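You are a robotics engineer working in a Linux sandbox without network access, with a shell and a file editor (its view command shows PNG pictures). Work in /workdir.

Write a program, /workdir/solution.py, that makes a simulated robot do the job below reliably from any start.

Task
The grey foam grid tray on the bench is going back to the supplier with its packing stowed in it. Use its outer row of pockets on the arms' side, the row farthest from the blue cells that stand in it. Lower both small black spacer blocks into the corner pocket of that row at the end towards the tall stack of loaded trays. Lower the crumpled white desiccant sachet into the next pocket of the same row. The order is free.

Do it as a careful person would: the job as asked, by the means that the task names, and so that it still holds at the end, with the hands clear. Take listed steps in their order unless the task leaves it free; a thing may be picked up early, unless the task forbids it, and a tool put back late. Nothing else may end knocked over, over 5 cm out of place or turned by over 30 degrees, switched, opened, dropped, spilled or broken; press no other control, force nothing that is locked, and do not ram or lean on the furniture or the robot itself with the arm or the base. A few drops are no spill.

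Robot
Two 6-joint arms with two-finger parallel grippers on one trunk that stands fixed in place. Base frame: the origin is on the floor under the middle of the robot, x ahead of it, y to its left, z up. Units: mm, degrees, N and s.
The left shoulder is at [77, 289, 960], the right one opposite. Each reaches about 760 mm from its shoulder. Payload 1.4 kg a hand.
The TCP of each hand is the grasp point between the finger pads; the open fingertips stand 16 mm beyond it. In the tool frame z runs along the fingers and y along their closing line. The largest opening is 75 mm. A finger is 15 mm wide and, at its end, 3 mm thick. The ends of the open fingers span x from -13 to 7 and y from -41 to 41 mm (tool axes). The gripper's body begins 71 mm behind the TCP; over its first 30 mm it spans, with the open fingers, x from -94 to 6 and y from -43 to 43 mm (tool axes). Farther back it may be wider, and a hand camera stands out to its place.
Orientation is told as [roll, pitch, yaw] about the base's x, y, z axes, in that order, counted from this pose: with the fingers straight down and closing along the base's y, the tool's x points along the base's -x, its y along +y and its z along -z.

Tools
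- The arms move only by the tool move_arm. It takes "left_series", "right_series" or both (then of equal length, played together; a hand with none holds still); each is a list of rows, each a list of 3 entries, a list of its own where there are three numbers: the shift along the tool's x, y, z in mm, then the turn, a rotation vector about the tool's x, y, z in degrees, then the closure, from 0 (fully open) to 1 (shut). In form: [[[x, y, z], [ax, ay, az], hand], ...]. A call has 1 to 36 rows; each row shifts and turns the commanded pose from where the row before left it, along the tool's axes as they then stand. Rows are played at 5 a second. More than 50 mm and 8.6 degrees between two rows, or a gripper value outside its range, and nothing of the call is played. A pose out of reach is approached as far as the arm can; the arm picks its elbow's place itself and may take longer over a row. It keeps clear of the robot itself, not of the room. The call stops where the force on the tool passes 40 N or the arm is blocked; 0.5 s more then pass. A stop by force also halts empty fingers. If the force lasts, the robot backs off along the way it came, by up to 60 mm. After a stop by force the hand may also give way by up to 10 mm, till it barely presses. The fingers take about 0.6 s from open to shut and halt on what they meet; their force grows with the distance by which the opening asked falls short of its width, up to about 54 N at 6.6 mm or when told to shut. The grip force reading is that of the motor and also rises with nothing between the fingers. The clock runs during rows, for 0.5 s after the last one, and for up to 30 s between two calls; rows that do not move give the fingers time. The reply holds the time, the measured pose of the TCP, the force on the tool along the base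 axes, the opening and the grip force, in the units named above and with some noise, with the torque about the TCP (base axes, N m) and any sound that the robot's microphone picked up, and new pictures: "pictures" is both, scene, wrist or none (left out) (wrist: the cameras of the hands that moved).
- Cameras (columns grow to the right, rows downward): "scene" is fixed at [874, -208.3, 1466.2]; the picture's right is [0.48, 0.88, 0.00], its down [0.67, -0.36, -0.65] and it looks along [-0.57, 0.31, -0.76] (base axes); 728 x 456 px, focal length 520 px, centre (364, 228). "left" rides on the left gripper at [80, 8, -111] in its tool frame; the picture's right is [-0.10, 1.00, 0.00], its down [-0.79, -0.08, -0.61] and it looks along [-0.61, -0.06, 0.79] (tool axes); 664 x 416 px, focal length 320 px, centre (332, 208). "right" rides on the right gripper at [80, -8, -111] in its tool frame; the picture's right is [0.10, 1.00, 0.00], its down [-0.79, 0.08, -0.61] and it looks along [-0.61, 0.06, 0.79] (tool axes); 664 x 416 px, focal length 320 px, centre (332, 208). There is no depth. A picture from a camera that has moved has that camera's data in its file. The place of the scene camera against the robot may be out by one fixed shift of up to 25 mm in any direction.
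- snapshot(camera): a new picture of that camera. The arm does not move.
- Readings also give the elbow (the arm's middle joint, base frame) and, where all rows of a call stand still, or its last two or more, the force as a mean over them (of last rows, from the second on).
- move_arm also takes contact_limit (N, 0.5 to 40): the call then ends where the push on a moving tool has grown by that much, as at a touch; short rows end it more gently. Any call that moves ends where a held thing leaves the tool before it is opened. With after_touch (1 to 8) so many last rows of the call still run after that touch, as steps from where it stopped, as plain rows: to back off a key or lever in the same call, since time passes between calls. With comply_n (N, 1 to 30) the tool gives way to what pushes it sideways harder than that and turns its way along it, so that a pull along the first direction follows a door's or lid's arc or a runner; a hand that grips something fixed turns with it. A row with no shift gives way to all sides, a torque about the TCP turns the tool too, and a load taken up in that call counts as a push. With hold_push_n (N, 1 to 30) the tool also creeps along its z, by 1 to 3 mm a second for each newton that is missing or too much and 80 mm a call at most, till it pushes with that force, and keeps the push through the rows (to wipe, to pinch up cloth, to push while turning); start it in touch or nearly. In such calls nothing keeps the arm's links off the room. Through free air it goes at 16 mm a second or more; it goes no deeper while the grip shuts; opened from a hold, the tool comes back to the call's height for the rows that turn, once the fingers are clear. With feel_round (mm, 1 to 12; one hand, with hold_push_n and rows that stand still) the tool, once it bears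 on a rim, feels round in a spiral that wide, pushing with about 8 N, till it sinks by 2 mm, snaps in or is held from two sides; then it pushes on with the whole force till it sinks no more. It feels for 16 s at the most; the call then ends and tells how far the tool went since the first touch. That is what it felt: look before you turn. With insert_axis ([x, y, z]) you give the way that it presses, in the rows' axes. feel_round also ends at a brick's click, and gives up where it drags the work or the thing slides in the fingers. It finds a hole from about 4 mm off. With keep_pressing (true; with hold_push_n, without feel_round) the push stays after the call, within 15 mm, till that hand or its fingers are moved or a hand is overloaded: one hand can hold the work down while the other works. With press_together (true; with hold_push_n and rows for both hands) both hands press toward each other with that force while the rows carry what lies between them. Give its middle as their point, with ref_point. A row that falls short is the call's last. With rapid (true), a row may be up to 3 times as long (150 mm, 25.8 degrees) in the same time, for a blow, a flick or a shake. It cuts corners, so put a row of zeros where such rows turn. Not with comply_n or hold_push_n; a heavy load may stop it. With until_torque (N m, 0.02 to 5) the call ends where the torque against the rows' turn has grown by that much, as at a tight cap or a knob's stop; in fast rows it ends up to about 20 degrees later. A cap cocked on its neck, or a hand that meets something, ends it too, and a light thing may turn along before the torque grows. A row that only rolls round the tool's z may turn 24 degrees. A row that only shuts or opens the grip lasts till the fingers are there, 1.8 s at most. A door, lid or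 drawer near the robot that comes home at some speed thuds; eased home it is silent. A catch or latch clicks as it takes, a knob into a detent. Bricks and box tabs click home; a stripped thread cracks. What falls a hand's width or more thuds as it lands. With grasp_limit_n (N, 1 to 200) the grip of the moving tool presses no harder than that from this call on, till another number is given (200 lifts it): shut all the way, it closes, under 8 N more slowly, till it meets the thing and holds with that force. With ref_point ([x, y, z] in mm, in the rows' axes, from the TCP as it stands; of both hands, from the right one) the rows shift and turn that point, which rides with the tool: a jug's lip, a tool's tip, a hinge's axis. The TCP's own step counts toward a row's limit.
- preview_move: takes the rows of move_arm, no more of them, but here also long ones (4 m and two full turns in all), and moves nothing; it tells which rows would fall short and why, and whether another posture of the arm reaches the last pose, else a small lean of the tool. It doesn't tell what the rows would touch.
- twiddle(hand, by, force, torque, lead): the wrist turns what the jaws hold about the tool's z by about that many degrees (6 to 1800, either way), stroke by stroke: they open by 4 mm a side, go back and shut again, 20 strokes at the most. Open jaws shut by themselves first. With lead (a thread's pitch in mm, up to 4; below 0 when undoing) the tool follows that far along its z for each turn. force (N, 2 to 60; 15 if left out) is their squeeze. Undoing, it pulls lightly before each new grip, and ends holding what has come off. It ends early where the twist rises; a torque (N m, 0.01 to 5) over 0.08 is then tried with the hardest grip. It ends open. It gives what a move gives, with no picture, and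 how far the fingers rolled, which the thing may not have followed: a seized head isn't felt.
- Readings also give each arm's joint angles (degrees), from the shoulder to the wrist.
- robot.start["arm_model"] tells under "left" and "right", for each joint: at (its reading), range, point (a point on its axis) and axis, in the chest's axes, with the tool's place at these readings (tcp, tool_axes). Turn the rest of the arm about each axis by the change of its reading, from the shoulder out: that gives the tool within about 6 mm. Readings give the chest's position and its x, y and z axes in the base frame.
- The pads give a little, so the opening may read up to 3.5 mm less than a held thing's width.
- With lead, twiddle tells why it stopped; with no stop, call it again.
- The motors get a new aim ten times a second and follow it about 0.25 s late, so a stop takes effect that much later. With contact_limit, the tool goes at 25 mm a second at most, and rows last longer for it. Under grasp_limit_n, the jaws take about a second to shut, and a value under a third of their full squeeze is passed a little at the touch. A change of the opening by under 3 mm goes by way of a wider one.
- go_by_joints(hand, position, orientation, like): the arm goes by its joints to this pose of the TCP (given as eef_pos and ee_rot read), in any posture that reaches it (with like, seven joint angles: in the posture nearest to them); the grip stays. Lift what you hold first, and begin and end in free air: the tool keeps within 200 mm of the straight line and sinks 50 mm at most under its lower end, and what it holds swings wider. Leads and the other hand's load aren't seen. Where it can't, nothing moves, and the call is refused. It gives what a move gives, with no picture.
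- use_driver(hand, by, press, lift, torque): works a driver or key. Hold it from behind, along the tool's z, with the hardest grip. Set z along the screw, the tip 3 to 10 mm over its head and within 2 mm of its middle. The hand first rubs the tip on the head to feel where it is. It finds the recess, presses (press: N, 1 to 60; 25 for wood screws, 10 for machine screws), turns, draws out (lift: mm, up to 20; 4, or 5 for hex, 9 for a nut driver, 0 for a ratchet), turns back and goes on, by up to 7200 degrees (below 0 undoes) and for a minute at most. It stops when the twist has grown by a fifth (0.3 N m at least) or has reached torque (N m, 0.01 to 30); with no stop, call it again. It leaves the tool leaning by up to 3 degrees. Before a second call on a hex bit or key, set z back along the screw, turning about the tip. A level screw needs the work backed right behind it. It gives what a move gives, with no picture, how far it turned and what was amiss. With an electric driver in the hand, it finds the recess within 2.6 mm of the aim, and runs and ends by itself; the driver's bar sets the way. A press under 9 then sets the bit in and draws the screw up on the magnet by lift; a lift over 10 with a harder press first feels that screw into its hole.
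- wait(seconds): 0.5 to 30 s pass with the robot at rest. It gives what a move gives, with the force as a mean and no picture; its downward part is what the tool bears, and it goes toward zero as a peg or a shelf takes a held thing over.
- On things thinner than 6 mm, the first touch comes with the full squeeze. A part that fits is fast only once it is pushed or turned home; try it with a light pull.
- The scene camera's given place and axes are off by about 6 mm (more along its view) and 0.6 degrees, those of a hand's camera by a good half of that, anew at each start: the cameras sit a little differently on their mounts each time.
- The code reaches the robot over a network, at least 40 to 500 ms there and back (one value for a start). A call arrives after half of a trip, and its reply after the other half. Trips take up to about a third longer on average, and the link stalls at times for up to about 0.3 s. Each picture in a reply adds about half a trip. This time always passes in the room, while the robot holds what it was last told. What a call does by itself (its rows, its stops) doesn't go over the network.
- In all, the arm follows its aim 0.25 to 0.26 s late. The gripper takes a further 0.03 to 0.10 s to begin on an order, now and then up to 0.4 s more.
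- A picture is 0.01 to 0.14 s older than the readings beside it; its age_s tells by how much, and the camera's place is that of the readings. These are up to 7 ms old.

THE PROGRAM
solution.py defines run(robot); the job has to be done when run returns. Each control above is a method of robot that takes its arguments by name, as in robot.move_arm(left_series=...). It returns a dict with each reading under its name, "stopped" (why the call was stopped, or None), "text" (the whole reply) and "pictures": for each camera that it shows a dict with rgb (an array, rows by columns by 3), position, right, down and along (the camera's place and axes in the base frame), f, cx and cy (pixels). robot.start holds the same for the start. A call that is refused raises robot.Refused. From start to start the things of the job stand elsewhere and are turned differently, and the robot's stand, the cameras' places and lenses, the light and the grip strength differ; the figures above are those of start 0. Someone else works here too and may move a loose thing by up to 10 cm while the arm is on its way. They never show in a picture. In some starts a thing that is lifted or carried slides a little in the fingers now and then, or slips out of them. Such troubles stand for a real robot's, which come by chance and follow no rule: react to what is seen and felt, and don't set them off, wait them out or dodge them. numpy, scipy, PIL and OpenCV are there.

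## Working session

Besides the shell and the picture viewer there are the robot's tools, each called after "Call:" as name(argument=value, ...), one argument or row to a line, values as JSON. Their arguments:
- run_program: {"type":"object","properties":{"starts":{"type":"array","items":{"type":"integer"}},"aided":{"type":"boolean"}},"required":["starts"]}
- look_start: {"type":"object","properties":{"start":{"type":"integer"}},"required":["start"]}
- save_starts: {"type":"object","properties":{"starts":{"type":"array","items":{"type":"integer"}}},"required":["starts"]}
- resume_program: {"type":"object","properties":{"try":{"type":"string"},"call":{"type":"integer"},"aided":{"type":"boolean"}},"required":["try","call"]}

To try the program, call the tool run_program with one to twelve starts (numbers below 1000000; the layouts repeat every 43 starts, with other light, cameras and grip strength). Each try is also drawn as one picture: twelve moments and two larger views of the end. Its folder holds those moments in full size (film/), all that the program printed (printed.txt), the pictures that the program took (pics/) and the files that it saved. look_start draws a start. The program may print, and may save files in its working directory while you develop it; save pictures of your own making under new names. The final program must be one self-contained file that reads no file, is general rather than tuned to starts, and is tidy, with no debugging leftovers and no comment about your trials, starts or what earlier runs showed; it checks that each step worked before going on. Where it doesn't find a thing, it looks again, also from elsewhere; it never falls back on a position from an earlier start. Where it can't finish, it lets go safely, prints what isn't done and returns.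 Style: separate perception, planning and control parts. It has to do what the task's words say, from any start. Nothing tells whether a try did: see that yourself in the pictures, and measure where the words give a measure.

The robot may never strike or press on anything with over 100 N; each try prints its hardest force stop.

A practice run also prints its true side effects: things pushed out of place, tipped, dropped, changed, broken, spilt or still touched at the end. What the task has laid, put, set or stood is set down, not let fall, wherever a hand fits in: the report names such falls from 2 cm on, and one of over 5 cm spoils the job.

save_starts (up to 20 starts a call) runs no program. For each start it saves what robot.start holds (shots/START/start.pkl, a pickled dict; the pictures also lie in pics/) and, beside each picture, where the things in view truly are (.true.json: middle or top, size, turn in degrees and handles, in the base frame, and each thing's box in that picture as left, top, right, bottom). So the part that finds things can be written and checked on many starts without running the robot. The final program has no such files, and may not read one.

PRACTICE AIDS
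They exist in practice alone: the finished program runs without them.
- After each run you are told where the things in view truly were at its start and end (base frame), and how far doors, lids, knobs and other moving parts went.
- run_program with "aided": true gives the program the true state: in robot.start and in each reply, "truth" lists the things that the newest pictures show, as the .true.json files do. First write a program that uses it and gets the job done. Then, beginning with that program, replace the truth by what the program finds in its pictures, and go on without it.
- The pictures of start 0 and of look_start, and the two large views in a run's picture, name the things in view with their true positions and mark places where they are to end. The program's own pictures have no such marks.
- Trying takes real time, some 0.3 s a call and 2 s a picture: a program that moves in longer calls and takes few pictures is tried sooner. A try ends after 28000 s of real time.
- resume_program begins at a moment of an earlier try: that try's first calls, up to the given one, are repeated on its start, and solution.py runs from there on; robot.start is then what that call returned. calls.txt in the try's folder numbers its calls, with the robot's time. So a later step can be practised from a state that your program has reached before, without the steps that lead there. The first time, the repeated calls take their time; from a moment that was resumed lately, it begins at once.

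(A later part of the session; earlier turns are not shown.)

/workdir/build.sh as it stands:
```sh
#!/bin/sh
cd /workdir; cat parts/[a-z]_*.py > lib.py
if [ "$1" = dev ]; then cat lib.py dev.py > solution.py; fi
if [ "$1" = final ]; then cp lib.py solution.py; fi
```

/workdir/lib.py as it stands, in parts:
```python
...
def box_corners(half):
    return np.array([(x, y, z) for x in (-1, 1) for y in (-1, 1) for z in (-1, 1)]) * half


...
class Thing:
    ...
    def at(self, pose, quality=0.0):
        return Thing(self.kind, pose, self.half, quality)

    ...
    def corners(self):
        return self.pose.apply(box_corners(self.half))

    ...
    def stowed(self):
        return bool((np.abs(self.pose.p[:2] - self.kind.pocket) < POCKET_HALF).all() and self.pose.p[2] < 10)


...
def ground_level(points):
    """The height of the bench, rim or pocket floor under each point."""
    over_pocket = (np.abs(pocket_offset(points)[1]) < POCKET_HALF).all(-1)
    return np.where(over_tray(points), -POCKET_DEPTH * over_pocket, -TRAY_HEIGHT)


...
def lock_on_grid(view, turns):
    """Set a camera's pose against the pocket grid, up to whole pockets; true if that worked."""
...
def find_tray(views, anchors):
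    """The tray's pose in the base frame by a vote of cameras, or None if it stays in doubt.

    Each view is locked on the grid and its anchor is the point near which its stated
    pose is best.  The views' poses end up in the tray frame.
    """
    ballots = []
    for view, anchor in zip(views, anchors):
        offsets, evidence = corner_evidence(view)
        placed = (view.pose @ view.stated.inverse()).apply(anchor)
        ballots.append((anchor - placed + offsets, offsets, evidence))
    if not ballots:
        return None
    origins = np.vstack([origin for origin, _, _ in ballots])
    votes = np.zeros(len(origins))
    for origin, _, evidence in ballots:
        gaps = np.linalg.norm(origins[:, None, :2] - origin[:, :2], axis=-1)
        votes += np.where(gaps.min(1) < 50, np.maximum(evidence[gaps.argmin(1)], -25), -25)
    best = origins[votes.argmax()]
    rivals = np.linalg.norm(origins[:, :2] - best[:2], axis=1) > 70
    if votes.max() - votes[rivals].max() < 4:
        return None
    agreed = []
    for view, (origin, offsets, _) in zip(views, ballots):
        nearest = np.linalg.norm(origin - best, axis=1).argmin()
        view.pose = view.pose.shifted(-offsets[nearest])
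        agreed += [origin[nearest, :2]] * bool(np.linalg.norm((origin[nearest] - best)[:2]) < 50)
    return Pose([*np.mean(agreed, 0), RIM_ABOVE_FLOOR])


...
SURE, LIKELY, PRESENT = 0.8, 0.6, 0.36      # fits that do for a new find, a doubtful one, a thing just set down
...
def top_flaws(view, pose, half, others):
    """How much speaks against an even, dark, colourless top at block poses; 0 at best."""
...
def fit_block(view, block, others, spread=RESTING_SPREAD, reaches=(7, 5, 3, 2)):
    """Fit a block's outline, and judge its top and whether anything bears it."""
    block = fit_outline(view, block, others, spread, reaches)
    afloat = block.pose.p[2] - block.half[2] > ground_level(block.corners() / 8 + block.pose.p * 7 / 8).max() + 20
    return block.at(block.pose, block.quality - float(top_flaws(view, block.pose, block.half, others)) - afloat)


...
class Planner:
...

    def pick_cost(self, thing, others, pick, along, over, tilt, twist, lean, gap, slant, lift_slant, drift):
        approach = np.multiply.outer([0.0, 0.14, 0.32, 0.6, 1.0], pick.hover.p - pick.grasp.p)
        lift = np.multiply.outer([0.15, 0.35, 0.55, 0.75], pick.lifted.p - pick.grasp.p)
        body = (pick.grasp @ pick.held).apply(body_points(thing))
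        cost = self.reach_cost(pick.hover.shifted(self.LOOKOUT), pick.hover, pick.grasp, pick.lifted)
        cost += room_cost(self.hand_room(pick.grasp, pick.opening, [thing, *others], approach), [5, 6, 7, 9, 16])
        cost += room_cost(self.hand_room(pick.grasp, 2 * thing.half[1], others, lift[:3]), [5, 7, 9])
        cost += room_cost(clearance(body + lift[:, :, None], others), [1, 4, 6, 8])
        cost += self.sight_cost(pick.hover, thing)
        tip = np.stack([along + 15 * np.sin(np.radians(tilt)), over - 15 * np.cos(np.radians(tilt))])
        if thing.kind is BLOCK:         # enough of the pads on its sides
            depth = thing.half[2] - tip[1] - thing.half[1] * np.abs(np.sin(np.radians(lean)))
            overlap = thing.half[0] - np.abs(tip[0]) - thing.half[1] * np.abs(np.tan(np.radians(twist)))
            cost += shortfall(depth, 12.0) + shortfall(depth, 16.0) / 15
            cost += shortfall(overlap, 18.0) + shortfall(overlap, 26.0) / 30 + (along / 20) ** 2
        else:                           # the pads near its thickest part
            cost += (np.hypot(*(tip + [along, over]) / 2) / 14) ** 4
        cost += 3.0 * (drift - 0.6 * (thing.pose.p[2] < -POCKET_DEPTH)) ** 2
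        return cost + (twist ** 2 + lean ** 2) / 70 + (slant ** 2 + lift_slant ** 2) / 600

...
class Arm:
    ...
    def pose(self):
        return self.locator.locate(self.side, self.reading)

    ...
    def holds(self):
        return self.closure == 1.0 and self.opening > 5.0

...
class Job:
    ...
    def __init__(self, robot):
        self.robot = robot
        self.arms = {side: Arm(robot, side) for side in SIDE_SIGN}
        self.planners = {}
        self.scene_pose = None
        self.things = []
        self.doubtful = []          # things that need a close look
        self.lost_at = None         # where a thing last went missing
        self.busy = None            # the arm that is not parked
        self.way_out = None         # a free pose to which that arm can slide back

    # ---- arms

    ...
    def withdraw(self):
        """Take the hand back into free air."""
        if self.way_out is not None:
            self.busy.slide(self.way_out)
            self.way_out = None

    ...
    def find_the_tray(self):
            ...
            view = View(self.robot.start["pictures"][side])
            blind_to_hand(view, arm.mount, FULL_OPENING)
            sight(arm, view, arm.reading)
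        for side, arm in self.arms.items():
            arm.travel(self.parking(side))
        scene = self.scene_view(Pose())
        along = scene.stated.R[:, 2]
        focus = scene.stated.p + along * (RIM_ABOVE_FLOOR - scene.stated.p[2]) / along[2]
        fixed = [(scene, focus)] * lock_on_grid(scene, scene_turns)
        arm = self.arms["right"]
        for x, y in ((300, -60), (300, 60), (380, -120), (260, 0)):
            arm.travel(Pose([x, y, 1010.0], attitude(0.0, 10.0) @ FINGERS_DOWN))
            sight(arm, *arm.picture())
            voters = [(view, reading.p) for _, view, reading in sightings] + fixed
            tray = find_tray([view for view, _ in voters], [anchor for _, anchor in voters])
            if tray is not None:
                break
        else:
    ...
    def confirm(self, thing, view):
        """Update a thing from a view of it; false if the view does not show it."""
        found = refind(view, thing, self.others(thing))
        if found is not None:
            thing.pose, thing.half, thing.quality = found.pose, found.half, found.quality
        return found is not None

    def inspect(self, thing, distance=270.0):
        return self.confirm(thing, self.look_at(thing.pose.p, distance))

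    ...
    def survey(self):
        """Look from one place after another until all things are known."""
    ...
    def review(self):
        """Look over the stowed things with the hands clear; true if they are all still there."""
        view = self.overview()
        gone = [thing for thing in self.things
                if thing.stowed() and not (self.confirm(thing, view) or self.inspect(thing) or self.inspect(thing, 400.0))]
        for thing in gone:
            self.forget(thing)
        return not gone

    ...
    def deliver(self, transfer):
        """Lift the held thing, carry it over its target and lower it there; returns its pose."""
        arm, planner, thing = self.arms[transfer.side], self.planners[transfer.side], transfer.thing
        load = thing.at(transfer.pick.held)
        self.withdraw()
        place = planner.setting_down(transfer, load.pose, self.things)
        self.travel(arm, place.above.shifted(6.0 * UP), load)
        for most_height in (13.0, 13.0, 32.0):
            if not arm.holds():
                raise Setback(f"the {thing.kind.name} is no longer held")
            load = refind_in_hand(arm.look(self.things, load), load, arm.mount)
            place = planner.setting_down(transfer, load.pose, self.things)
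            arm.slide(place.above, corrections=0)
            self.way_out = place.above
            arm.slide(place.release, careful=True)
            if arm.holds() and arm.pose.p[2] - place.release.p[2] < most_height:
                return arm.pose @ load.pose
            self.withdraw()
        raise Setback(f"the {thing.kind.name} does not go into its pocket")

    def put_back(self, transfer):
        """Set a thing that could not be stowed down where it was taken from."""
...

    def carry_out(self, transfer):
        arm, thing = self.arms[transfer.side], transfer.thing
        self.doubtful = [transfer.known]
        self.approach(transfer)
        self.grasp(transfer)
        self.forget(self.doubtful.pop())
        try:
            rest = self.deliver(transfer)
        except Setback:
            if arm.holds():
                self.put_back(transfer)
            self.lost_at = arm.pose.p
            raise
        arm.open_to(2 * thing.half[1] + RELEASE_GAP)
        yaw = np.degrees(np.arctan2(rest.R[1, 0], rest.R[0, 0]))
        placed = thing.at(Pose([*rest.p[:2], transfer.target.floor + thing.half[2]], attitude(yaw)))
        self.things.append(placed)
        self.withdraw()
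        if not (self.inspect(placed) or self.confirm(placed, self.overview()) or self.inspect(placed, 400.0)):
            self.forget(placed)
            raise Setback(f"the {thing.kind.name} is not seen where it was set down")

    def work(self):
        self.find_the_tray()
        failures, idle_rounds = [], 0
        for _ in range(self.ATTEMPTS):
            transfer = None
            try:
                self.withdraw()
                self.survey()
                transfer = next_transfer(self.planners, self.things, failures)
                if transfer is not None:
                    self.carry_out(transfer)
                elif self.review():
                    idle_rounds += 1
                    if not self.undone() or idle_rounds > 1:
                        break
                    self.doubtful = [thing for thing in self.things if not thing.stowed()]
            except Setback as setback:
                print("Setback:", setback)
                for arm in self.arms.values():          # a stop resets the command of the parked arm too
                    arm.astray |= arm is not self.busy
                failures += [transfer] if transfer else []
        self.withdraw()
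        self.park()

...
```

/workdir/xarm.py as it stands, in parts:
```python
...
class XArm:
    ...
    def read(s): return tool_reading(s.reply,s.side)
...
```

Call:
run_program(
  starts=[42,44,45,46,48,50,52,54,56,59,63,70],
  aided=true,
)

```text
start 42: the program ran to its end; ended at 211 s after 119 calls; force stops 0; side effects: none; picture: runs/020_start42/film.png
truly, at the start (base frame, mm): spacer block middle [454.0, -113.0, 713.0], turned 159.0 degrees; front row eighth pocket top [483.0, 105.0, 744.0], turned -90.0 degrees; spacer block middle [612.0, -66.0, 713.0], turned -122.0 degrees; desiccant sachet middle [642.0, 39.0, 827.0], turned -90.0 degrees; front row seventh pocket top [483.0, 230.0, 744.0], turned -90.0 degrees
truly, at the end (base frame, mm): spacer block middle [525.0, 108.0, 757.0], turned -90.0 degrees; front row eighth pocket top [483.0, 105.0, 744.0], turned -90.0 degrees; spacer block middle [446.0, 109.0, 757.0], turned -91.0 degrees; desiccant sachet middle [474.0, 232.0, 792.0], turned -89.0 degrees; front row seventh pocket top [483.0, 230.0, 744.0], turned -90.0 degrees
All stowed.
cpu 13 looks 19

start 44: the program ran to its end; ended at 211 s after 122 calls; force stops 0; side effects: none; picture: runs/020_start44/film.png
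truly, at the start (base frame, mm): spacer block middle [625.0, -170.0, 713.0], turned 107.0 degrees; front row eighth pocket top [604.0, -37.0, 744.0], turned -90.0 degrees; spacer block middle [717.0, -183.0, 713.0], turned 54.0 degrees; desiccant sachet middle [763.0, -103.0, 827.0], turned -90.0 degrees; front row seventh pocket top [604.0, 88.0, 744.0], turned -90.0 degrees
truly, at the end (base frame, mm): spacer block middle [651.0, -31.0, 757.0], turned 93.0 degrees; front row eighth pocket top [604.0, -37.0, 744.0], turned -90.0 degrees; spacer block middle [577.0, -35.0, 757.0], turned 88.0 degrees; desiccant sachet middle [596.0, 83.0, 792.0], turned -92.0 degrees; front row seventh pocket top [604.0, 88.0, 744.0], turned -90.0 degrees
All stowed.
cpu 12 looks 20

start 45: the program ran to its end; ended at 219 s after 117 calls; force stops 0; side effects: none; picture: runs/020_start45/film.png
truly, at the start (base frame, mm): spacer block middle [523.0, -108.0, 713.0], turned 85.0 degrees; front row eighth pocket top [516.0, 13.0, 744.0], turned -90.0 degrees; spacer block middle [628.0, -123.0, 713.0], turned -101.0 degrees; desiccant sachet middle [675.0, -53.0, 827.0], turned -90.0 degrees; front row seventh pocket top [516.0, 138.0, 744.0], turned -90.0 degrees
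truly, at the end (base frame, mm): spacer block middle [477.0, 13.0, 757.0], turned 89.0 degrees; front row eighth pocket top [516.0, 13.0, 744.0], turned -90.0 degrees; spacer block middle [557.0, 16.0, 757.0], turned -88.0 degrees; desiccant sachet middle [516.0, 142.0, 792.0], turned -91.0 degrees
All stowed.
cpu 12 looks 19

start 46: the program ran to its end; ended at 204 s after 120 calls; force stops 0; side effects: none; picture: runs/020_start46/film.png
truly, at the start (base frame, mm): spacer block middle [452.0, -130.0, 713.0], turned -125.0 degrees; front row eighth pocket top [578.0, 13.0, 744.0], turned -90.0 degrees; spacer block middle [601.0, -128.0, 713.0], turned 50.0 degrees; desiccant sachet middle [737.0, -53.0, 827.0], turned -90.0 degrees; front row seventh pocket top [578.0, 138.0, 744.0], turned -90.0 degrees
truly, at the end (base frame, mm): spacer block middle [620.0, 9.0, 757.0], turned -83.0 degrees; front row eighth pocket top [578.0, 13.0, 744.0], turned -90.0 degrees; spacer block middle [540.0, 16.0, 757.0], turned 87.0 degrees; desiccant sachet middle [564.0, 136.0, 792.0], turned -92.0 degrees; front row seventh pocket top [578.0, 138.0, 744.0], turned -90.0 degrees
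Traceback (most recent call last):
  File "solution.py", line 1775, in run
    try: _run(robot)
         ~~~~^^^^^^^
  File "solution.py", line 1703, in run
    job.work()
    ~~~~~~~~^^
  File "solution.py", line 1681, in work
    elif self.review():
         ~~~~~~~~~~~^^
  File "solution.py", line 1576, in review
    if thing.stowed() and not (self.confirm(thing, view) or self.inspect(thing) or self.inspect(thing, 400.0))]
                               ~~~~~~~~~~~~^^^^^^^^^^^^^
  File "solution.py", line 1538, in confirm
    found = refind(view, thing, self.others(thing))
  File "solution.py", line 1719, in new
    t = _time.process_time(); r = old(*a, **k); after(r, a, k, _time.process_time() - t); return r
                                  ~~~^^^^^^^^^
  File "solution.py", line 890, in refind
    candidates = [other for other in near_by if other.quality > LIKELY] + [same] * (same.quality > least)
                                                                          ~~~~~~~^~~~~~~~~~~~~~~~~~~~~~~~
TypeError: can't multiply sequence by non-int of type 'numpy.bool'

cpu 11 looks 19

start 48: the program ran to its end; ended at 283 s after 147 calls; force stops 0; side effects: none; picture: runs/020_start48/film.png
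truly, at the start (base frame, mm): spacer block middle [556.0, -132.0, 713.0], turned 129.0 degrees; front row eighth pocket top [592.0, 13.0, 744.0], turned -90.0 degrees; spacer block middle [649.0, -140.0, 713.0], turned -90.0 degrees; desiccant sachet middle [751.0, -53.0, 827.0], turned -90.0 degrees; front row seventh pocket top [592.0, 138.0, 744.0], turned -90.0 degrees
truly, at the end (base frame, mm): spacer block middle [552.0, 15.0, 757.0], turned 91.0 degrees; front row eighth pocket top [592.0, 13.0, 744.0], turned -90.0 degrees; spacer block middle [632.0, 12.0, 757.0], turned -90.0 degrees; desiccant sachet middle [582.0, 142.0, 792.0], turned -96.0 degrees; front row seventh pocket top [592.0, 138.0, 744.0], turned -90.0 degrees
All stowed.
cpu 16 looks 24

start 50: the program ran to its end; ended at 214 s after 117 calls; force stops 0; side effects: none; picture: runs/020_start50/film.png
truly, at the start (base frame, mm): spacer block middle [354.0, -141.0, 713.0], turned 99.0 degrees; front row eighth pocket top [508.0, 13.0, 744.0], turned -90.0 degrees; spacer block middle [572.0, -132.0, 713.0], turned 111.0 degrees; desiccant sachet middle [667.0, -53.0, 827.0], turned -90.0 degrees; front row seventh pocket top [508.0, 138.0, 744.0], turned -90.0 degrees
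truly, at the end (base frame, mm): spacer block middle [552.0, 14.0, 757.0], turned 90.0 degrees; front row eighth pocket top [508.0, 13.0, 744.0], turned -90.0 degrees; spacer block middle [469.0, 14.0, 757.0], turned 88.0 degrees; desiccant sachet middle [503.0, 139.0, 792.0], turned -92.0 degrees; front row seventh pocket top [508.0, 138.0, 744.0], turned -90.0 degrees
All stowed.
cpu 11 looks 19

start 52: the program ran to its end; ended at 212 s after 120 calls; force stops 0; side effects: none; picture: runs/020_start52/film.png
truly, at the start (base frame, mm): spacer block middle [480.0, -133.0, 713.0], turned -126.0 degrees; front row eighth pocket top [584.0, 13.0, 744.0], turned -90.0 degrees; spacer block middle [560.0, -127.0, 713.0], turned 165.0 degrees; desiccant sachet middle [743.0, -53.0, 827.0], turned -90.0 degrees; front row seventh pocket top [584.0, 138.0, 744.0], turned -90.0 degrees
truly, at the end (base frame, mm): spacer block middle [543.0, 17.0, 757.0], turned -92.0 degrees; front row eighth pocket top [584.0, 13.0, 744.0], turned -90.0 degrees; spacer block middle [625.0, 18.0, 757.0], turned 91.0 degrees; desiccant sachet middle [574.0, 140.0, 792.0], turned -96.0 degrees; front row seventh pocket top [584.0, 138.0, 744.0], turned -90.0 degrees
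Traceback (most recent call last):
  File "solution.py", line 1775, in run
    try: _run(robot)
         ~~~~^^^^^^^
  File "solution.py", line 1703, in run
    job.work()
    ~~~~~~~~^^
  File "solution.py", line 1681, in work
    elif self.review():
         ~~~~~~~~~~~^^
  File "solution.py", line 1576, in review
    if thing.stowed() and not (self.confirm(thing, view) or self.inspect(thing) or self.inspect(thing, 400.0))]
                               ~~~~~~~~~~~~^^^^^^^^^^^^^
  File "solution.py", line 1538, in confirm
    found = refind(view, thing, self.others(thing))
  File "solution.py", line 1719, in new
    t = _time.process_time(); r = old(*a, **k); after(r, a, k, _time.process_time() - t); return r
                                  ~~~^^^^^^^^^
  File "solution.py", line 890, in refind
    candidates = [other for other in near_by if other.quality > LIKELY] + [same] * (same.quality > least)
                                                                          ~~~~~~~^~~~~~~~~~~~~~~~~~~~~~~~
TypeError: can't multiply sequence by non-int of type 'numpy.bool'

cpu 12 looks 20

start 54: the program ran to its end; ended at 231 s after 125 calls; force stops 0; side effects: none; picture: runs/020_start54/film.png
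truly, at the start (base frame, mm): spacer block middle [438.0, -73.0, 713.0], turned 111.0 degrees; front row eighth pocket top [606.0, 63.0, 744.0], turned -90.0 degrees; spacer block middle [647.0, -80.0, 713.0], turned 83.0 degrees; desiccant sachet middle [765.0, -3.0, 827.0], turned -90.0 degrees; front row seventh pocket top [606.0, 188.0, 744.0], turned -90.0 degrees
truly, at the end (base frame, mm): spacer block middle [647.0, 61.0, 757.0], turned 95.0 degrees; front row eighth pocket top [606.0, 63.0, 744.0], turned -90.0 degrees; spacer block middle [563.0, 63.0, 757.0], turned 88.0 degrees; desiccant sachet middle [599.0, 188.0, 792.0], turned -88.0 degrees; front row seventh pocket top [606.0, 188.0, 744.0], turned -90.0 degrees
All stowed.
cpu 12 looks 19

start 56: the program ran to its end; ended at 390 s after 230 calls; force stops 0; side effects: none; picture: runs/020_start56/film.png
truly, at the start (base frame, mm): spacer block middle [515.0, -133.0, 713.0], turned 47.0 degrees; front row eighth pocket top [618.0, 13.0, 744.0], turned -90.0 degrees; spacer block middle [705.0, -128.0, 713.0], turned 61.0 degrees; desiccant sachet middle [777.0, -53.0, 827.0], turned -90.0 degrees; front row seventh pocket top [618.0, 138.0, 744.0], turned -90.0 degrees
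truly, at the end (base frame, mm): spacer block middle [659.0, 10.0, 757.0], turned 90.0 degrees; front row eighth pocket top [618.0, 13.0, 744.0], turned -90.0 degrees; spacer block middle [584.0, 20.0, 757.0], turned 94.0 degrees; desiccant sachet middle [613.0, 145.0, 792.0], turned -97.0 degrees; front row seventh pocket top [618.0, 138.0, 744.0], turned -90.0 degrees
Setback: stopped in row 6 (right hand): the held thing left the tool; the commanded pose is now the measured one
Setback: stopped in row 6 (right hand): the held thing left the tool; the commanded pose is now the measured one
Traceback (most recent call last):
  File "solution.py", line 1775, in run
    try: _run(robot)
         ~~~~^^^^^^^
  File "solution.py", line 1703, in run
    job.work()
    ~~~~~~~~^^
  File "solution.py", line 1681, in work
    elif self.review():
         ~~~~~~~~~~~^^
  File "solution.py", line 1576, in review
    if thing.stowed() and not (self.confirm(thing, view) or self.inspect(thing) or self.inspect(thing, 400.0))]
                               ~~~~~~~~~~~~^^^^^^^^^^^^^
  File "solution.py", line 1538, in confirm
    found = refind(view, thing, self.others(thing))
  File "solution.py", line 1719, in new
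    t = _time.process_time(); r = old(*a, **k); after(r, a, k, _time.process_time() - t); return r
                                  ~~~^^^^^^^^^
  File "solution.py", line 890, in refind
    candidates = [other for other in near_by if other.quality > LIKELY] + [same] * (same.quality > least)
                                                                          ~~~~~~~^~~~~~~~~~~~~~~~~~~~~~~~
TypeError: can't multiply sequence by non-int of type 'numpy.bool'

cpu 29 looks 39

start 59: the program ran to its end; ended at 120 s after 63 calls; force stops 0; side effects: none; picture: runs/020_start59/film.png
truly, at the start (base frame, mm): spacer block middle [521.0, -119.0, 713.0], turned 121.0 degrees; front row eighth pocket top [533.0, 75.0, 744.0], turned -90.0 degrees; spacer block middle [635.0, -103.0, 713.0], turned -161.0 degrees; desiccant sachet middle [692.0, 9.0, 827.0], turned -90.0 degrees; front row seventh pocket top [533.0, 200.0, 744.0], turned -90.0 degrees
truly, at the end (base frame, mm): spacer block middle [461.0, -119.0, 713.0], turned 124.0 degrees; front row eighth pocket top [533.0, 75.0, 744.0], turned -90.0 degrees; spacer block middle [635.0, -103.0, 713.0], turned -161.0 degrees; desiccant sachet middle [527.0, 201.0, 792.0], turned -90.0 degrees
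Setback: the spacer block is not where it was
Traceback (most recent call last):
  File "solution.py", line 1775, in run
    try: _run(robot)
         ~~~~^^^^^^^
  File "solution.py", line 1703, in run
    job.work()
    ~~~~~~~~^^
  File "solution.py", line 1677, in work
    self.survey()
    ~~~~~~~~~~~^^
  File "solution.py", line 1564, in survey
    self.settle_doubts()
    ~~~~~~~~~~~~~~~~~~^^
  File "solution.py", line 1550, in settle_doubts
    if not (self.inspect(thing) or thing.quality > SURE and self.inspect(thing, 420.0)):
            ~~~~~~~~~~~~^^^^^^^
  File "solution.py", line 1544, in inspect
    return self.confirm(thing, self.look_at(thing.pose.p, distance))
           ~~~~~~~~~~~~^^^^^^^^^^^^^^^^^^^^^^^^^^^^^^^^^^^^^^^^^^^^^
  File "solution.py", line 1538, in confirm
    found = refind(view, thing, self.others(thing))
  File "solution.py", line 1719, in new
    t = _time.process_time(); r = old(*a, **k); after(r, a, k, _time.process_time() - t); return r
                                  ~~~^^^^^^^^^
  File "solution.py", line 890, in refind
    candidates = [other for other in near_by if other.quality > LIKELY] + [same] * (same.quality > least)
                                                                          ~~~~~~~^~~~~~~~~~~~~~~~~~~~~~~~
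TypeError: can't multiply sequence by non-int of type 'numpy.bool'

cpu 9 looks 13

start 63: the program ran to its end; ended at 221 s after 118 calls; force stops 0; side effects: none; picture: runs/020_start63/film.png
truly, at the start (base frame, mm): spacer block middle [525.0, -168.0, 713.0], turned 101.0 degrees; front row eighth pocket top [564.0, -37.0, 744.0], turned -90.0 degrees; spacer block middle [690.0, -169.0, 713.0], turned 63.0 degrees; desiccant sachet middle [723.0, -103.0, 827.0], turned -90.0 degrees; front row seventh pocket top [564.0, 88.0, 744.0], turned -90.0 degrees
truly, at the end (base frame, mm): spacer block middle [608.0, -32.0, 757.0], turned 93.0 degrees; front row eighth pocket top [564.0, -37.0, 744.0], turned -90.0 degrees; spacer block middle [528.0, -34.0, 757.0], turned 85.0 degrees; desiccant sachet middle [561.0, 89.0, 792.0], turned -89.0 degrees
Traceback (most recent call last):
  File "solution.py", line 1775, in run
    try: _run(robot)
         ~~~~^^^^^^^
  File "solution.py", line 1703, in run
    job.work()
    ~~~~~~~~^^
  File "solution.py", line 1681, in work
    elif self.review():
         ~~~~~~~~~~~^^
  File "solution.py", line 1576, in review
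    if thing.stowed() and not (self.confirm(thing, view) or self.inspect(thing) or self.inspect(thing, 400.0))]
                               ~~~~~~~~~~~~^^^^^^^^^^^^^
  File "solution.py", line 1538, in confirm
    found = refind(view, thing, self.others(thing))
  File "solution.py", line 1719, in new
    t = _time.process_time(); r = old(*a, **k); after(r, a, k, _time.process_time() - t); return r
                                  ~~~^^^^^^^^^
  File "solution.py", line 890, in refind
    candidates = [other for other in near_by if other.quality > LIKELY] + [same] * (same.quality > least)
                                                                          ~~~~~~~^~~~~~~~~~~~~~~~~~~~~~~~
TypeError: can't multiply sequence by non-int of type 'numpy.bool'

cpu 12 looks 19

start 70: the program ran to its end; ended at 202 s after 117 calls; force stops 0; side effects: none; picture: runs/020_start70/film.png
truly, at the start (base frame, mm): spacer block middle [559.0, -168.0, 713.0], turned 99.0 degrees; spacer block middle [675.0, -172.0, 713.0], turned 88.0 degrees; desiccant sachet middle [763.0, -103.0, 827.0], turned -90.0 degrees; front row seventh pocket top [604.0, 88.0, 744.0], turned -90.0 degrees
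truly, at the end (base frame, mm): spacer block middle [646.0, -32.0, 757.0], turned 91.0 degrees; front row eighth pocket top [604.0, -37.0, 744.0], turned -90.0 degrees; spacer block middle [562.0, -36.0, 757.0], turned 87.0 degrees; desiccant sachet middle [602.0, 90.0, 792.0], turned -91.0 degrees
Traceback (most recent call last):
  File "solution.py", line 1775, in run
    try: _run(robot)
         ~~~~^^^^^^^
  File "solution.py", line 1703, in run
    job.work()
    ~~~~~~~~^^
  File "solution.py", line 1681, in work
    elif self.review():
         ~~~~~~~~~~~^^
  File "solution.py", line 1576, in review
    if thing.stowed() and not (self.confirm(thing, view) or self.inspect(thing) or self.inspect(thing, 400.0))]
                               ~~~~~~~~~~~~^^^^^^^^^^^^^
  File "solution.py", line 1538, in confirm
    found = refind(view, thing, self.others(thing))
  File "solution.py", line 1719, in new
    t = _time.process_time(); r = old(*a, **k); after(r, a, k, _time.process_time() - t); return r
                                  ~~~^^^^^^^^^
  File "solution.py", line 890, in refind
    candidates = [other for other in near_by if other.quality > LIKELY] + [same] * (same.quality > least)
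                                                                          ~~~~~~~^~~~~~~~~~~~~~~~~~~~~~~~
TypeError: can't multiply sequence by non-int of type 'numpy.bool'

cpu 12 looks 19
```

```bash
cd /workdir && python3 - <<'EOF'
def sub(f,a,b):
    s=open('parts/'+f).read(); assert s.count(a)==1,(f,a,s.count(a)); open('parts/'+f,'w').write(s.replace(a,b))
sub('d_things.py','''    afloat = block.pose.p[2] - block.half[2] > ground_level(block.corners() / 8 + block.pose.p * 7 / 8).max() + 20
    return block.at(block.pose, block.quality - float(top_flaws(view, block.pose, block.half, others)) - afloat)
''','''    ground = ground_level(block.pose.p + box_corners(4.0)).max()
    afloat = block.pose.p[2] - block.half[2] > ground + 20
    return block.at(block.pose, block.quality - float(top_flaws(view, block.pose, block.half, others) + afloat))
''')
sub('d_things.py','''    candidates = [other for other in near_by if other.quality > LIKELY] + [same] * (same.quality > least)
''','''    candidates = [other for other in near_by if other.quality > LIKELY] + ([same] if same.quality > least else [])
''')
sub('b_vision.py','''        agreed += [origin[nearest, :2]] * bool(np.linalg.norm((origin[nearest] - best)[:2]) < 50)
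''','''        if np.linalg.norm((origin[nearest] - best)[:2]) < 50:
            agreed.append(origin[nearest, :2])
''')
sub('h_job.py','''        fixed = [(scene, focus)] * lock_on_grid(scene, scene_turns)
''','''        fixed = [(scene, focus)] if lock_on_grid(scene, scene_turns) else []
''')
sub('h_job.py','''        self.way_out = None         # a free pose to which that arm can slide back
''','''        self.way_out = None         # a free pose to which that arm can slide back
        self.carrying = None        # the transfer whose thing that arm has taken up
''')
sub('h_job.py','''        try:
            rest = self.deliver(transfer)
        except Setback:
            if arm.holds():
                self.put_back(transfer)
            self.lost_at = arm.pose.p
            raise
        arm.open_to''','''        self.carrying = transfer
        rest = self.deliver(transfer)
        self.carrying = None
        arm.open_to''')
sub('h_job.py','''    def carry_out(self, transfer):
''','''    def free_the_hand(self):
        """After a setback, put back what the hand still holds and take it into free air."""
        if self.carrying is not None:
            if self.busy.holds():
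                self.put_back(self.carrying)
            self.carrying, self.lost_at = None, self.busy.pose.p
        self.withdraw()

    def carry_out(self, transfer):
''')
sub('h_job.py','''                self.withdraw()
                self.survey()
''','''                self.free_the_hand()
                self.survey()
''')
sub('h_job.py','''                failures += [transfer] if transfer else []
        self.withdraw()
''','''                if transfer is not None:
                    failures.append(transfer)
        self.free_the_hand()
''')
sub('h_job.py','''        gone = [thing for thing in self.things
                if thing.stowed() and not (self.confirm(thing, view) or self.inspect(thing) or self.inspect(thing, 400.0))]
''','''        stowed = [thing for thing in self.things if thing.stowed()]
        gone = [thing for thing in stowed
                if not (self.confirm(thing, view) or self.inspect(thing) or self.inspect(thing, 400.0))]
''')
sub('f_planning.py','''    def pick_cost(self, thing, others, pick, along, over, tilt, twist, lean, gap, slant, lift_slant, drift):
''','''    def pick_cost(self, thing, others, pick, along, over, tilt, twist, lean, _gap, slant, lift_slant, drift):
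''')
EOF
./build.sh dev; grep -nE '\] \* (bool|\(|[a-z_]+\()' lib.py; awk 'length>120{print FILENAME": "FNR": "length}' lib.py; python3 -m pyflakes lib.py 2>&1 | head; sed -n '/def put_back/,$p' parts/h_job.py
```

```text
1178:        in_tool = self.mount.apply(ranges[:, None] * unit(np.array([0.0, -0.34, 1.0])))
1337:        paces = np.cumsum([0.0, 0.5] + [1.0] * int(covered[-1]) + [0.5])
python3.13: No module named pyflakes
    def put_back(self, transfer):
        """Set a thing that could not be stowed down where it was taken from."""
        arm, pick = self.arms[transfer.side], transfer.pick
        self.withdraw()
        self.travel(arm, pick.lifted, transfer.thing.at(pick.held))
        try:
            arm.slide(pick.grasp, careful=True)
        finally:
            arm.open_to(pick.opening)
            self.way_out = pick.hover

    def free_the_hand(self):
        """After a setback, put back what the hand still holds and take it into free air."""
        if self.carrying is not None:
            if self.busy.holds():
                self.put_back(self.carrying)
            self.carrying, self.lost_at = None, self.busy.pose.p
        self.withdraw()

    def carry_out(self, transfer):
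        arm, thing = self.arms[transfer.side], transfer.thing
        self.doubtful = [transfer.known]
        self.approach(transfer)
        self.grasp(transfer)
        self.forget(self.doubtful.pop())
        self.carrying = transfer
        rest = self.deliver(transfer)
        self.carrying = None
        arm.open_to(2 * thing.half[1] + RELEASE_GAP)
        yaw = np.degrees(np.arctan2(rest.R[1, 0], rest.R[0, 0]))
        placed = thing.at(Pose([*rest.p[:2], transfer.target.floor + thing.half[2]], attitude(yaw)))
        self.things.append(placed)
        self.withdraw()
        if not (self.inspect(placed) or self.confirm(placed, self.overview()) or self.inspect(placed, 400.0)):
            self.forget(placed)
            raise Setback(f"the {thing.kind.name} is not seen where it was set down")

    def work(self):
        self.find_the_tray()
        failures, idle_rounds = [], 0
        for _ in range(self.ATTEMPTS):
            transfer = None
            try:
                self.free_the_hand()
                self.survey()
                transfer = next_transfer(self.planners, self.things, failures)
                if transfer is not None:
                    self.carry_out(transfer)
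                elif self.review():
                    idle_rounds += 1
                    if not self.undone() or idle_rounds > 1:
                        break
                    self.doubtful = [thing for thing in self.things if not thing.stowed()]
            except Setback as setback:
                print("Setback:", setback)
                for arm in self.arms.values():          # a stop resets the command of the parked arm too
                    arm.astray |= arm is not self.busy
                if transfer is not None:
                    failures.append(transfer)
        self.free_the_hand()
        self.park()

    def undone(self):
        stowed = [thing.kind for thing in self.things if thing.stowed()]
        return [f"{kind.count - stowed.count(kind)} of {kind.count} {kind.name}"
                for kind in KINDS if stowed.count(kind) < kind.count]


def run(robot):
    job = Job(robot)
    try:
        job.work()
    except Setback as setback:
        print("Giving up:", setback)
    print("Not stowed: " + ", ".join(job.undone()) if job.undone() else "All stowed.")
```

Call:
run_program(
  starts=[59,43,47,49,51,53,55,57,58,60,61,62],
  aided=true,
)

```text
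start 59: the program ran to its end; ended at 257 s after 129 calls; force stops 0; side effects: none; picture: runs/021_start59/film.png
truly, at the start (base frame, mm): spacer block middle [521.0, -119.0, 713.0], turned 121.0 degrees; front row eighth pocket top [533.0, 75.0, 744.0], turned -90.0 degrees; spacer block middle [635.0, -103.0, 713.0], turned -161.0 degrees; desiccant sachet middle [692.0, 9.0, 827.0], turned -90.0 degrees; front row seventh pocket top [533.0, 200.0, 744.0], turned -90.0 degrees
truly, at the end (base frame, mm): spacer block middle [579.0, 86.0, 757.0], turned 89.0 degrees; front row eighth pocket top [533.0, 75.0, 744.0], turned -90.0 degrees; spacer block middle [502.0, 81.0, 757.0], turned 90.0 degrees; desiccant sachet middle [529.0, 202.0, 792.0], turned -88.0 degrees; front row seventh pocket top [533.0, 200.0, 744.0], turned -90.0 degrees
All stowed.
cpu 14 looks 22

start 43: the program ran to its end; ended at 225 s after 124 calls; force stops 0; side effects: none; picture: runs/021_start43/film.png
truly, at the start (base frame, mm): spacer block middle [437.0, -132.0, 713.0], turned -174.0 degrees; front row eighth pocket top [483.0, 35.0, 744.0], turned -90.0 degrees; spacer block middle [543.0, -148.0, 713.0], turned -160.0 degrees; desiccant sachet middle [642.0, -31.0, 827.0], turned -90.0 degrees; front row seventh pocket top [483.0, 160.0, 744.0], turned -90.0 degrees
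truly, at the end (base frame, mm): spacer block middle [528.0, 38.0, 757.0], turned 90.0 degrees; front row eighth pocket top [483.0, 35.0, 744.0], turned -90.0 degrees; spacer block middle [446.0, 40.0, 757.0], turned -91.0 degrees; desiccant sachet middle [482.0, 158.0, 792.0], turned -92.0 degrees; front row seventh pocket top [483.0, 160.0, 744.0], turned -90.0 degrees
All stowed.
cpu 14 looks 21

start 47: the program ran to its end; ended at 389 s after 236 calls; force stops 0; side effects: none; picture: runs/021_start47/film.png
truly, at the start (base frame, mm): spacer block middle [342.0, -137.0, 713.0], turned -122.0 degrees; front row eighth pocket top [433.0, 114.0, 744.0], turned -90.0 degrees; spacer block middle [501.0, -64.0, 713.0], turned -132.0 degrees; desiccant sachet middle [592.0, 48.0, 827.0], turned -90.0 degrees; front row seventh pocket top [433.0, 239.0, 744.0], turned -90.0 degrees
truly, at the end (base frame, mm): spacer block middle [473.0, 117.0, 757.0], turned -89.0 degrees; front row eighth pocket top [433.0, 114.0, 744.0], turned -90.0 degrees; spacer block middle [393.0, 117.0, 757.0], turned -91.0 degrees; desiccant sachet middle [432.0, 242.0, 792.0], turned -73.0 degrees
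Setback: the desiccant sachet is not where it was
Setback: the desiccant sachet is not where it was
Setback: stopped in row 3 (left hand): the held thing left the tool; the commanded pose is now the measured one
All stowed.
cpu 28 looks 54

start 49: the program ran to its end; ended at 342 s after 174 calls; force stops 0; side effects: none; picture: runs/021_start49/film.png
truly, at the start (base frame, mm): spacer block middle [435.0, -110.0, 713.0], turned 111.0 degrees; front row eighth pocket top [533.0, 173.0, 744.0], turned -90.0 degrees; spacer block middle [594.0, -54.0, 713.0], turned 28.0 degrees; desiccant sachet middle [692.0, 107.0, 827.0], turned -90.0 degrees; front row seventh pocket top [533.0, 298.0, 744.0], turned -90.0 degrees
truly, at the end (base frame, mm): spacer block middle [574.0, 175.0, 757.0], turned 91.0 degrees; front row eighth pocket top [533.0, 173.0, 744.0], turned -90.0 degrees; spacer block middle [497.0, 174.0, 757.0], turned 87.0 degrees; desiccant sachet middle [539.0, 299.0, 792.0], turned -90.0 degrees; front row seventh pocket top [533.0, 298.0, 744.0], turned -90.0 degrees
Setback: stopped in row 5 (left hand): the held thing left the tool; the commanded pose is now the measured one
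All stowed.
cpu 22 looks 29

start 51: the program ran to its end; ended at 212 s after 123 calls; force stops 0; side effects: none; picture: runs/021_start51/film.png
truly, at the start (base frame, mm): spacer block middle [409.0, -6.0, 713.0], turned 81.0 degrees; front row eighth pocket top [483.0, 217.0, 744.0], turned -90.0 degrees; spacer block middle [606.0, 12.0, 713.0], turned 98.0 degrees; desiccant sachet middle [642.0, 151.0, 827.0], turned -90.0 degrees; front row seventh pocket top [483.0, 342.0, 744.0], turned -90.0 degrees
truly, at the end (base frame, mm): spacer block middle [525.0, 218.0, 757.0], turned 90.0 degrees; front row eighth pocket top [483.0, 217.0, 744.0], turned -90.0 degrees; spacer block middle [446.0, 218.0, 757.0], turned 90.0 degrees; desiccant sachet middle [481.0, 341.0, 792.0], turned -84.0 degrees
All stowed.
cpu 12 looks 22

start 53: the program ran to its end; ended at 257 s after 149 calls; force stops 0; side effects: none; picture: runs/021_start53/film.png
truly, at the start (base frame, mm): spacer block middle [437.0, -77.0, 713.0], turned 46.0 degrees; front row eighth pocket top [483.0, 64.0, 744.0], turned -90.0 degrees; spacer block middle [546.0, -123.0, 713.0], turned 168.0 degrees; desiccant sachet middle [642.0, -2.0, 827.0], turned -90.0 degrees; front row seventh pocket top [483.0, 189.0, 744.0], turned -90.0 degrees
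truly, at the end (base frame, mm): spacer block middle [527.0, 67.0, 757.0], turned 87.0 degrees; front row eighth pocket top [483.0, 64.0, 744.0], turned -90.0 degrees; spacer block middle [446.0, 65.0, 757.0], turned 92.0 degrees; desiccant sachet middle [481.0, 189.0, 792.0], turned -89.0 degrees; front row seventh pocket top [483.0, 189.0, 744.0], turned -90.0 degrees
Setback: the spacer block is not where it was
All stowed.
cpu 18 looks 26

start 55: the program ran to its end; ended at 377 s after 211 calls; force stops 0; side effects: none; picture: runs/021_start55/film.png
truly, at the start (base frame, mm): spacer block middle [407.0, -67.0, 713.0], turned -25.0 degrees; front row eighth pocket top [483.0, 158.0, 744.0], turned -90.0 degrees; spacer block middle [544.0, -29.0, 713.0], turned -173.0 degrees; desiccant sachet middle [642.0, 92.0, 827.0], turned -90.0 degrees; front row seventh pocket top [483.0, 283.0, 744.0], turned -90.0 degrees
truly, at the end (base frame, mm): spacer block middle [442.0, 159.0, 757.0], turned -89.0 degrees; front row eighth pocket top [483.0, 158.0, 744.0], turned -90.0 degrees; spacer block middle [522.0, 159.0, 757.0], turned -90.0 degrees; desiccant sachet middle [488.0, 282.0, 792.0], turned -83.0 degrees
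Setback: stopped in row 5 (left hand): the held thing left the tool; the commanded pose is now the measured one
Setback: stopped in row 1 (left hand): the held thing left the tool; the commanded pose is now the measured one
Setback: stopped in row 5 (right hand): the held thing left the tool; the commanded pose is now the measured one
All stowed.
cpu 23 looks 35

start 57: the program ran to its end; ended at 204 s after 123 calls; force stops 0; side effects: none; picture: runs/021_start57/film.png
truly, at the start (base frame, mm): spacer block middle [483.0, -91.0, 713.0], turned -94.0 degrees; front row eighth pocket top [483.0, 135.0, 744.0], turned -90.0 degrees; spacer block middle [502.0, 6.0, 713.0], turned -71.0 degrees; desiccant sachet middle [642.0, 69.0, 827.0], turned -90.0 degrees; front row seventh pocket top [483.0, 260.0, 744.0], turned -90.0 degrees
truly, at the end (base frame, mm): spacer block middle [524.0, 135.0, 757.0], turned -88.0 degrees; front row eighth pocket top [483.0, 135.0, 744.0], turned -90.0 degrees; spacer block middle [448.0, 134.0, 757.0], turned -91.0 degrees; desiccant sachet middle [490.0, 258.0, 792.0], turned -87.0 degrees; front row seventh pocket top [483.0, 260.0, 744.0], turned -90.0 degrees
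All stowed.
cpu 12 looks 21

start 58: the program ran to its end; ended at 232 s after 123 calls; force stops 0; side effects: none; picture: runs/021_start58/film.png
truly, at the start (base frame, mm): spacer block middle [417.0, -76.0, 713.0], turned 122.0 degrees; front row eighth pocket top [483.0, 135.0, 744.0], turned -90.0 degrees; spacer block middle [590.0, -3.0, 713.0], turned -84.0 degrees; desiccant sachet middle [642.0, 69.0, 827.0], turned -90.0 degrees; front row seventh pocket top [483.0, 260.0, 744.0], turned -90.0 degrees
truly, at the end (base frame, mm): spacer block middle [524.0, 136.0, 757.0], turned 92.0 degrees; front row eighth pocket top [483.0, 135.0, 744.0], turned -90.0 degrees; spacer block middle [444.0, 136.0, 757.0], turned -91.0 degrees; desiccant sachet middle [484.0, 261.0, 792.0], turned -85.0 degrees; front row seventh pocket top [483.0, 260.0, 744.0], turned -90.0 degrees
All stowed.
cpu 12 looks 21

start 60: the program ran to its end; ended at 365 s after 181 calls; force stops 0; side effects: none; picture: runs/021_start60/film.png
truly, at the start (base frame, mm): spacer block middle [372.0, -131.0, 713.0], turned -116.0 degrees; front row eighth pocket top [433.0, 121.0, 744.0], turned -90.0 degrees; spacer block middle [474.0, -155.0, 713.0], turned -119.0 degrees; desiccant sachet middle [592.0, 55.0, 827.0], turned -90.0 degrees; front row seventh pocket top [433.0, 246.0, 744.0], turned -90.0 degrees
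truly, at the end (base frame, mm): spacer block middle [478.0, 123.0, 757.0], turned -89.0 degrees; front row eighth pocket top [433.0, 121.0, 744.0], turned -90.0 degrees; spacer block middle [394.0, 121.0, 757.0], turned -91.0 degrees; desiccant sachet middle [428.0, 247.0, 792.0], turned -88.0 degrees; front row seventh pocket top [433.0, 246.0, 744.0], turned -90.0 degrees
Setback: the spacer block is not where it was
All stowed.
cpu 21 looks 41

start 61: the program ran to its end; ended at 211 s after 116 calls; force stops 0; side effects: none; picture: runs/021_start61/film.png
truly, at the start (base frame, mm): spacer block middle [423.0, -82.0, 713.0], turned -164.0 degrees; front row eighth pocket top [483.0, 122.0, 744.0], turned -90.0 degrees; spacer block middle [499.0, -84.0, 713.0], turned -8.0 degrees; desiccant sachet middle [642.0, 56.0, 827.0], turned -90.0 degrees; front row seventh pocket top [483.0, 247.0, 744.0], turned -90.0 degrees
truly, at the end (base frame, mm): spacer block middle [524.0, 122.0, 757.0], turned -90.0 degrees; front row eighth pocket top [483.0, 122.0, 744.0], turned -90.0 degrees; spacer block middle [446.0, 123.0, 757.0], turned -90.0 degrees; desiccant sachet middle [487.0, 247.0, 792.0], turned -89.0 degrees; front row seventh pocket top [483.0, 247.0, 744.0], turned -90.0 degrees
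All stowed.
cpu 15 looks 20

start 62: the program ran to its end; ended at 459 s after 235 calls; force stops 0; side effects: none; picture: runs/021_start62/film.png
truly, at the start (base frame, mm): spacer block middle [443.0, -132.0, 713.0], turned -175.0 degrees; front row eighth pocket top [483.0, 162.0, 744.0], turned -90.0 degrees; spacer block middle [584.0, -69.0, 713.0], turned 48.0 degrees; desiccant sachet middle [642.0, 96.0, 827.0], turned -90.0 degrees; front row seventh pocket top [483.0, 287.0, 744.0], turned -90.0 degrees
truly, at the end (base frame, mm): spacer block middle [525.0, 165.0, 757.0], turned 91.0 degrees; front row eighth pocket top [483.0, 162.0, 744.0], turned -90.0 degrees; spacer block middle [445.0, 163.0, 761.0], turned -85.0 degrees; desiccant sachet middle [486.0, 288.0, 792.0], turned -83.0 degrees; front row seventh pocket top [483.0, 287.0, 744.0], turned -90.0 degrees
Setback: stopped in row 5 (left hand): the held thing left the tool; the commanded pose is now the measured one
Setback: stopped in row 1 (left hand): the held thing left the tool; the commanded pose is now the measured one
Setback: stopped in row 3 (left hand): the held thing left the tool; the commanded pose is now the measured one
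Setback: stopped in row 1 (right hand): the held thing left the tool; the commanded pose is now the measured one
All stowed.
cpu 30 looks 39
```

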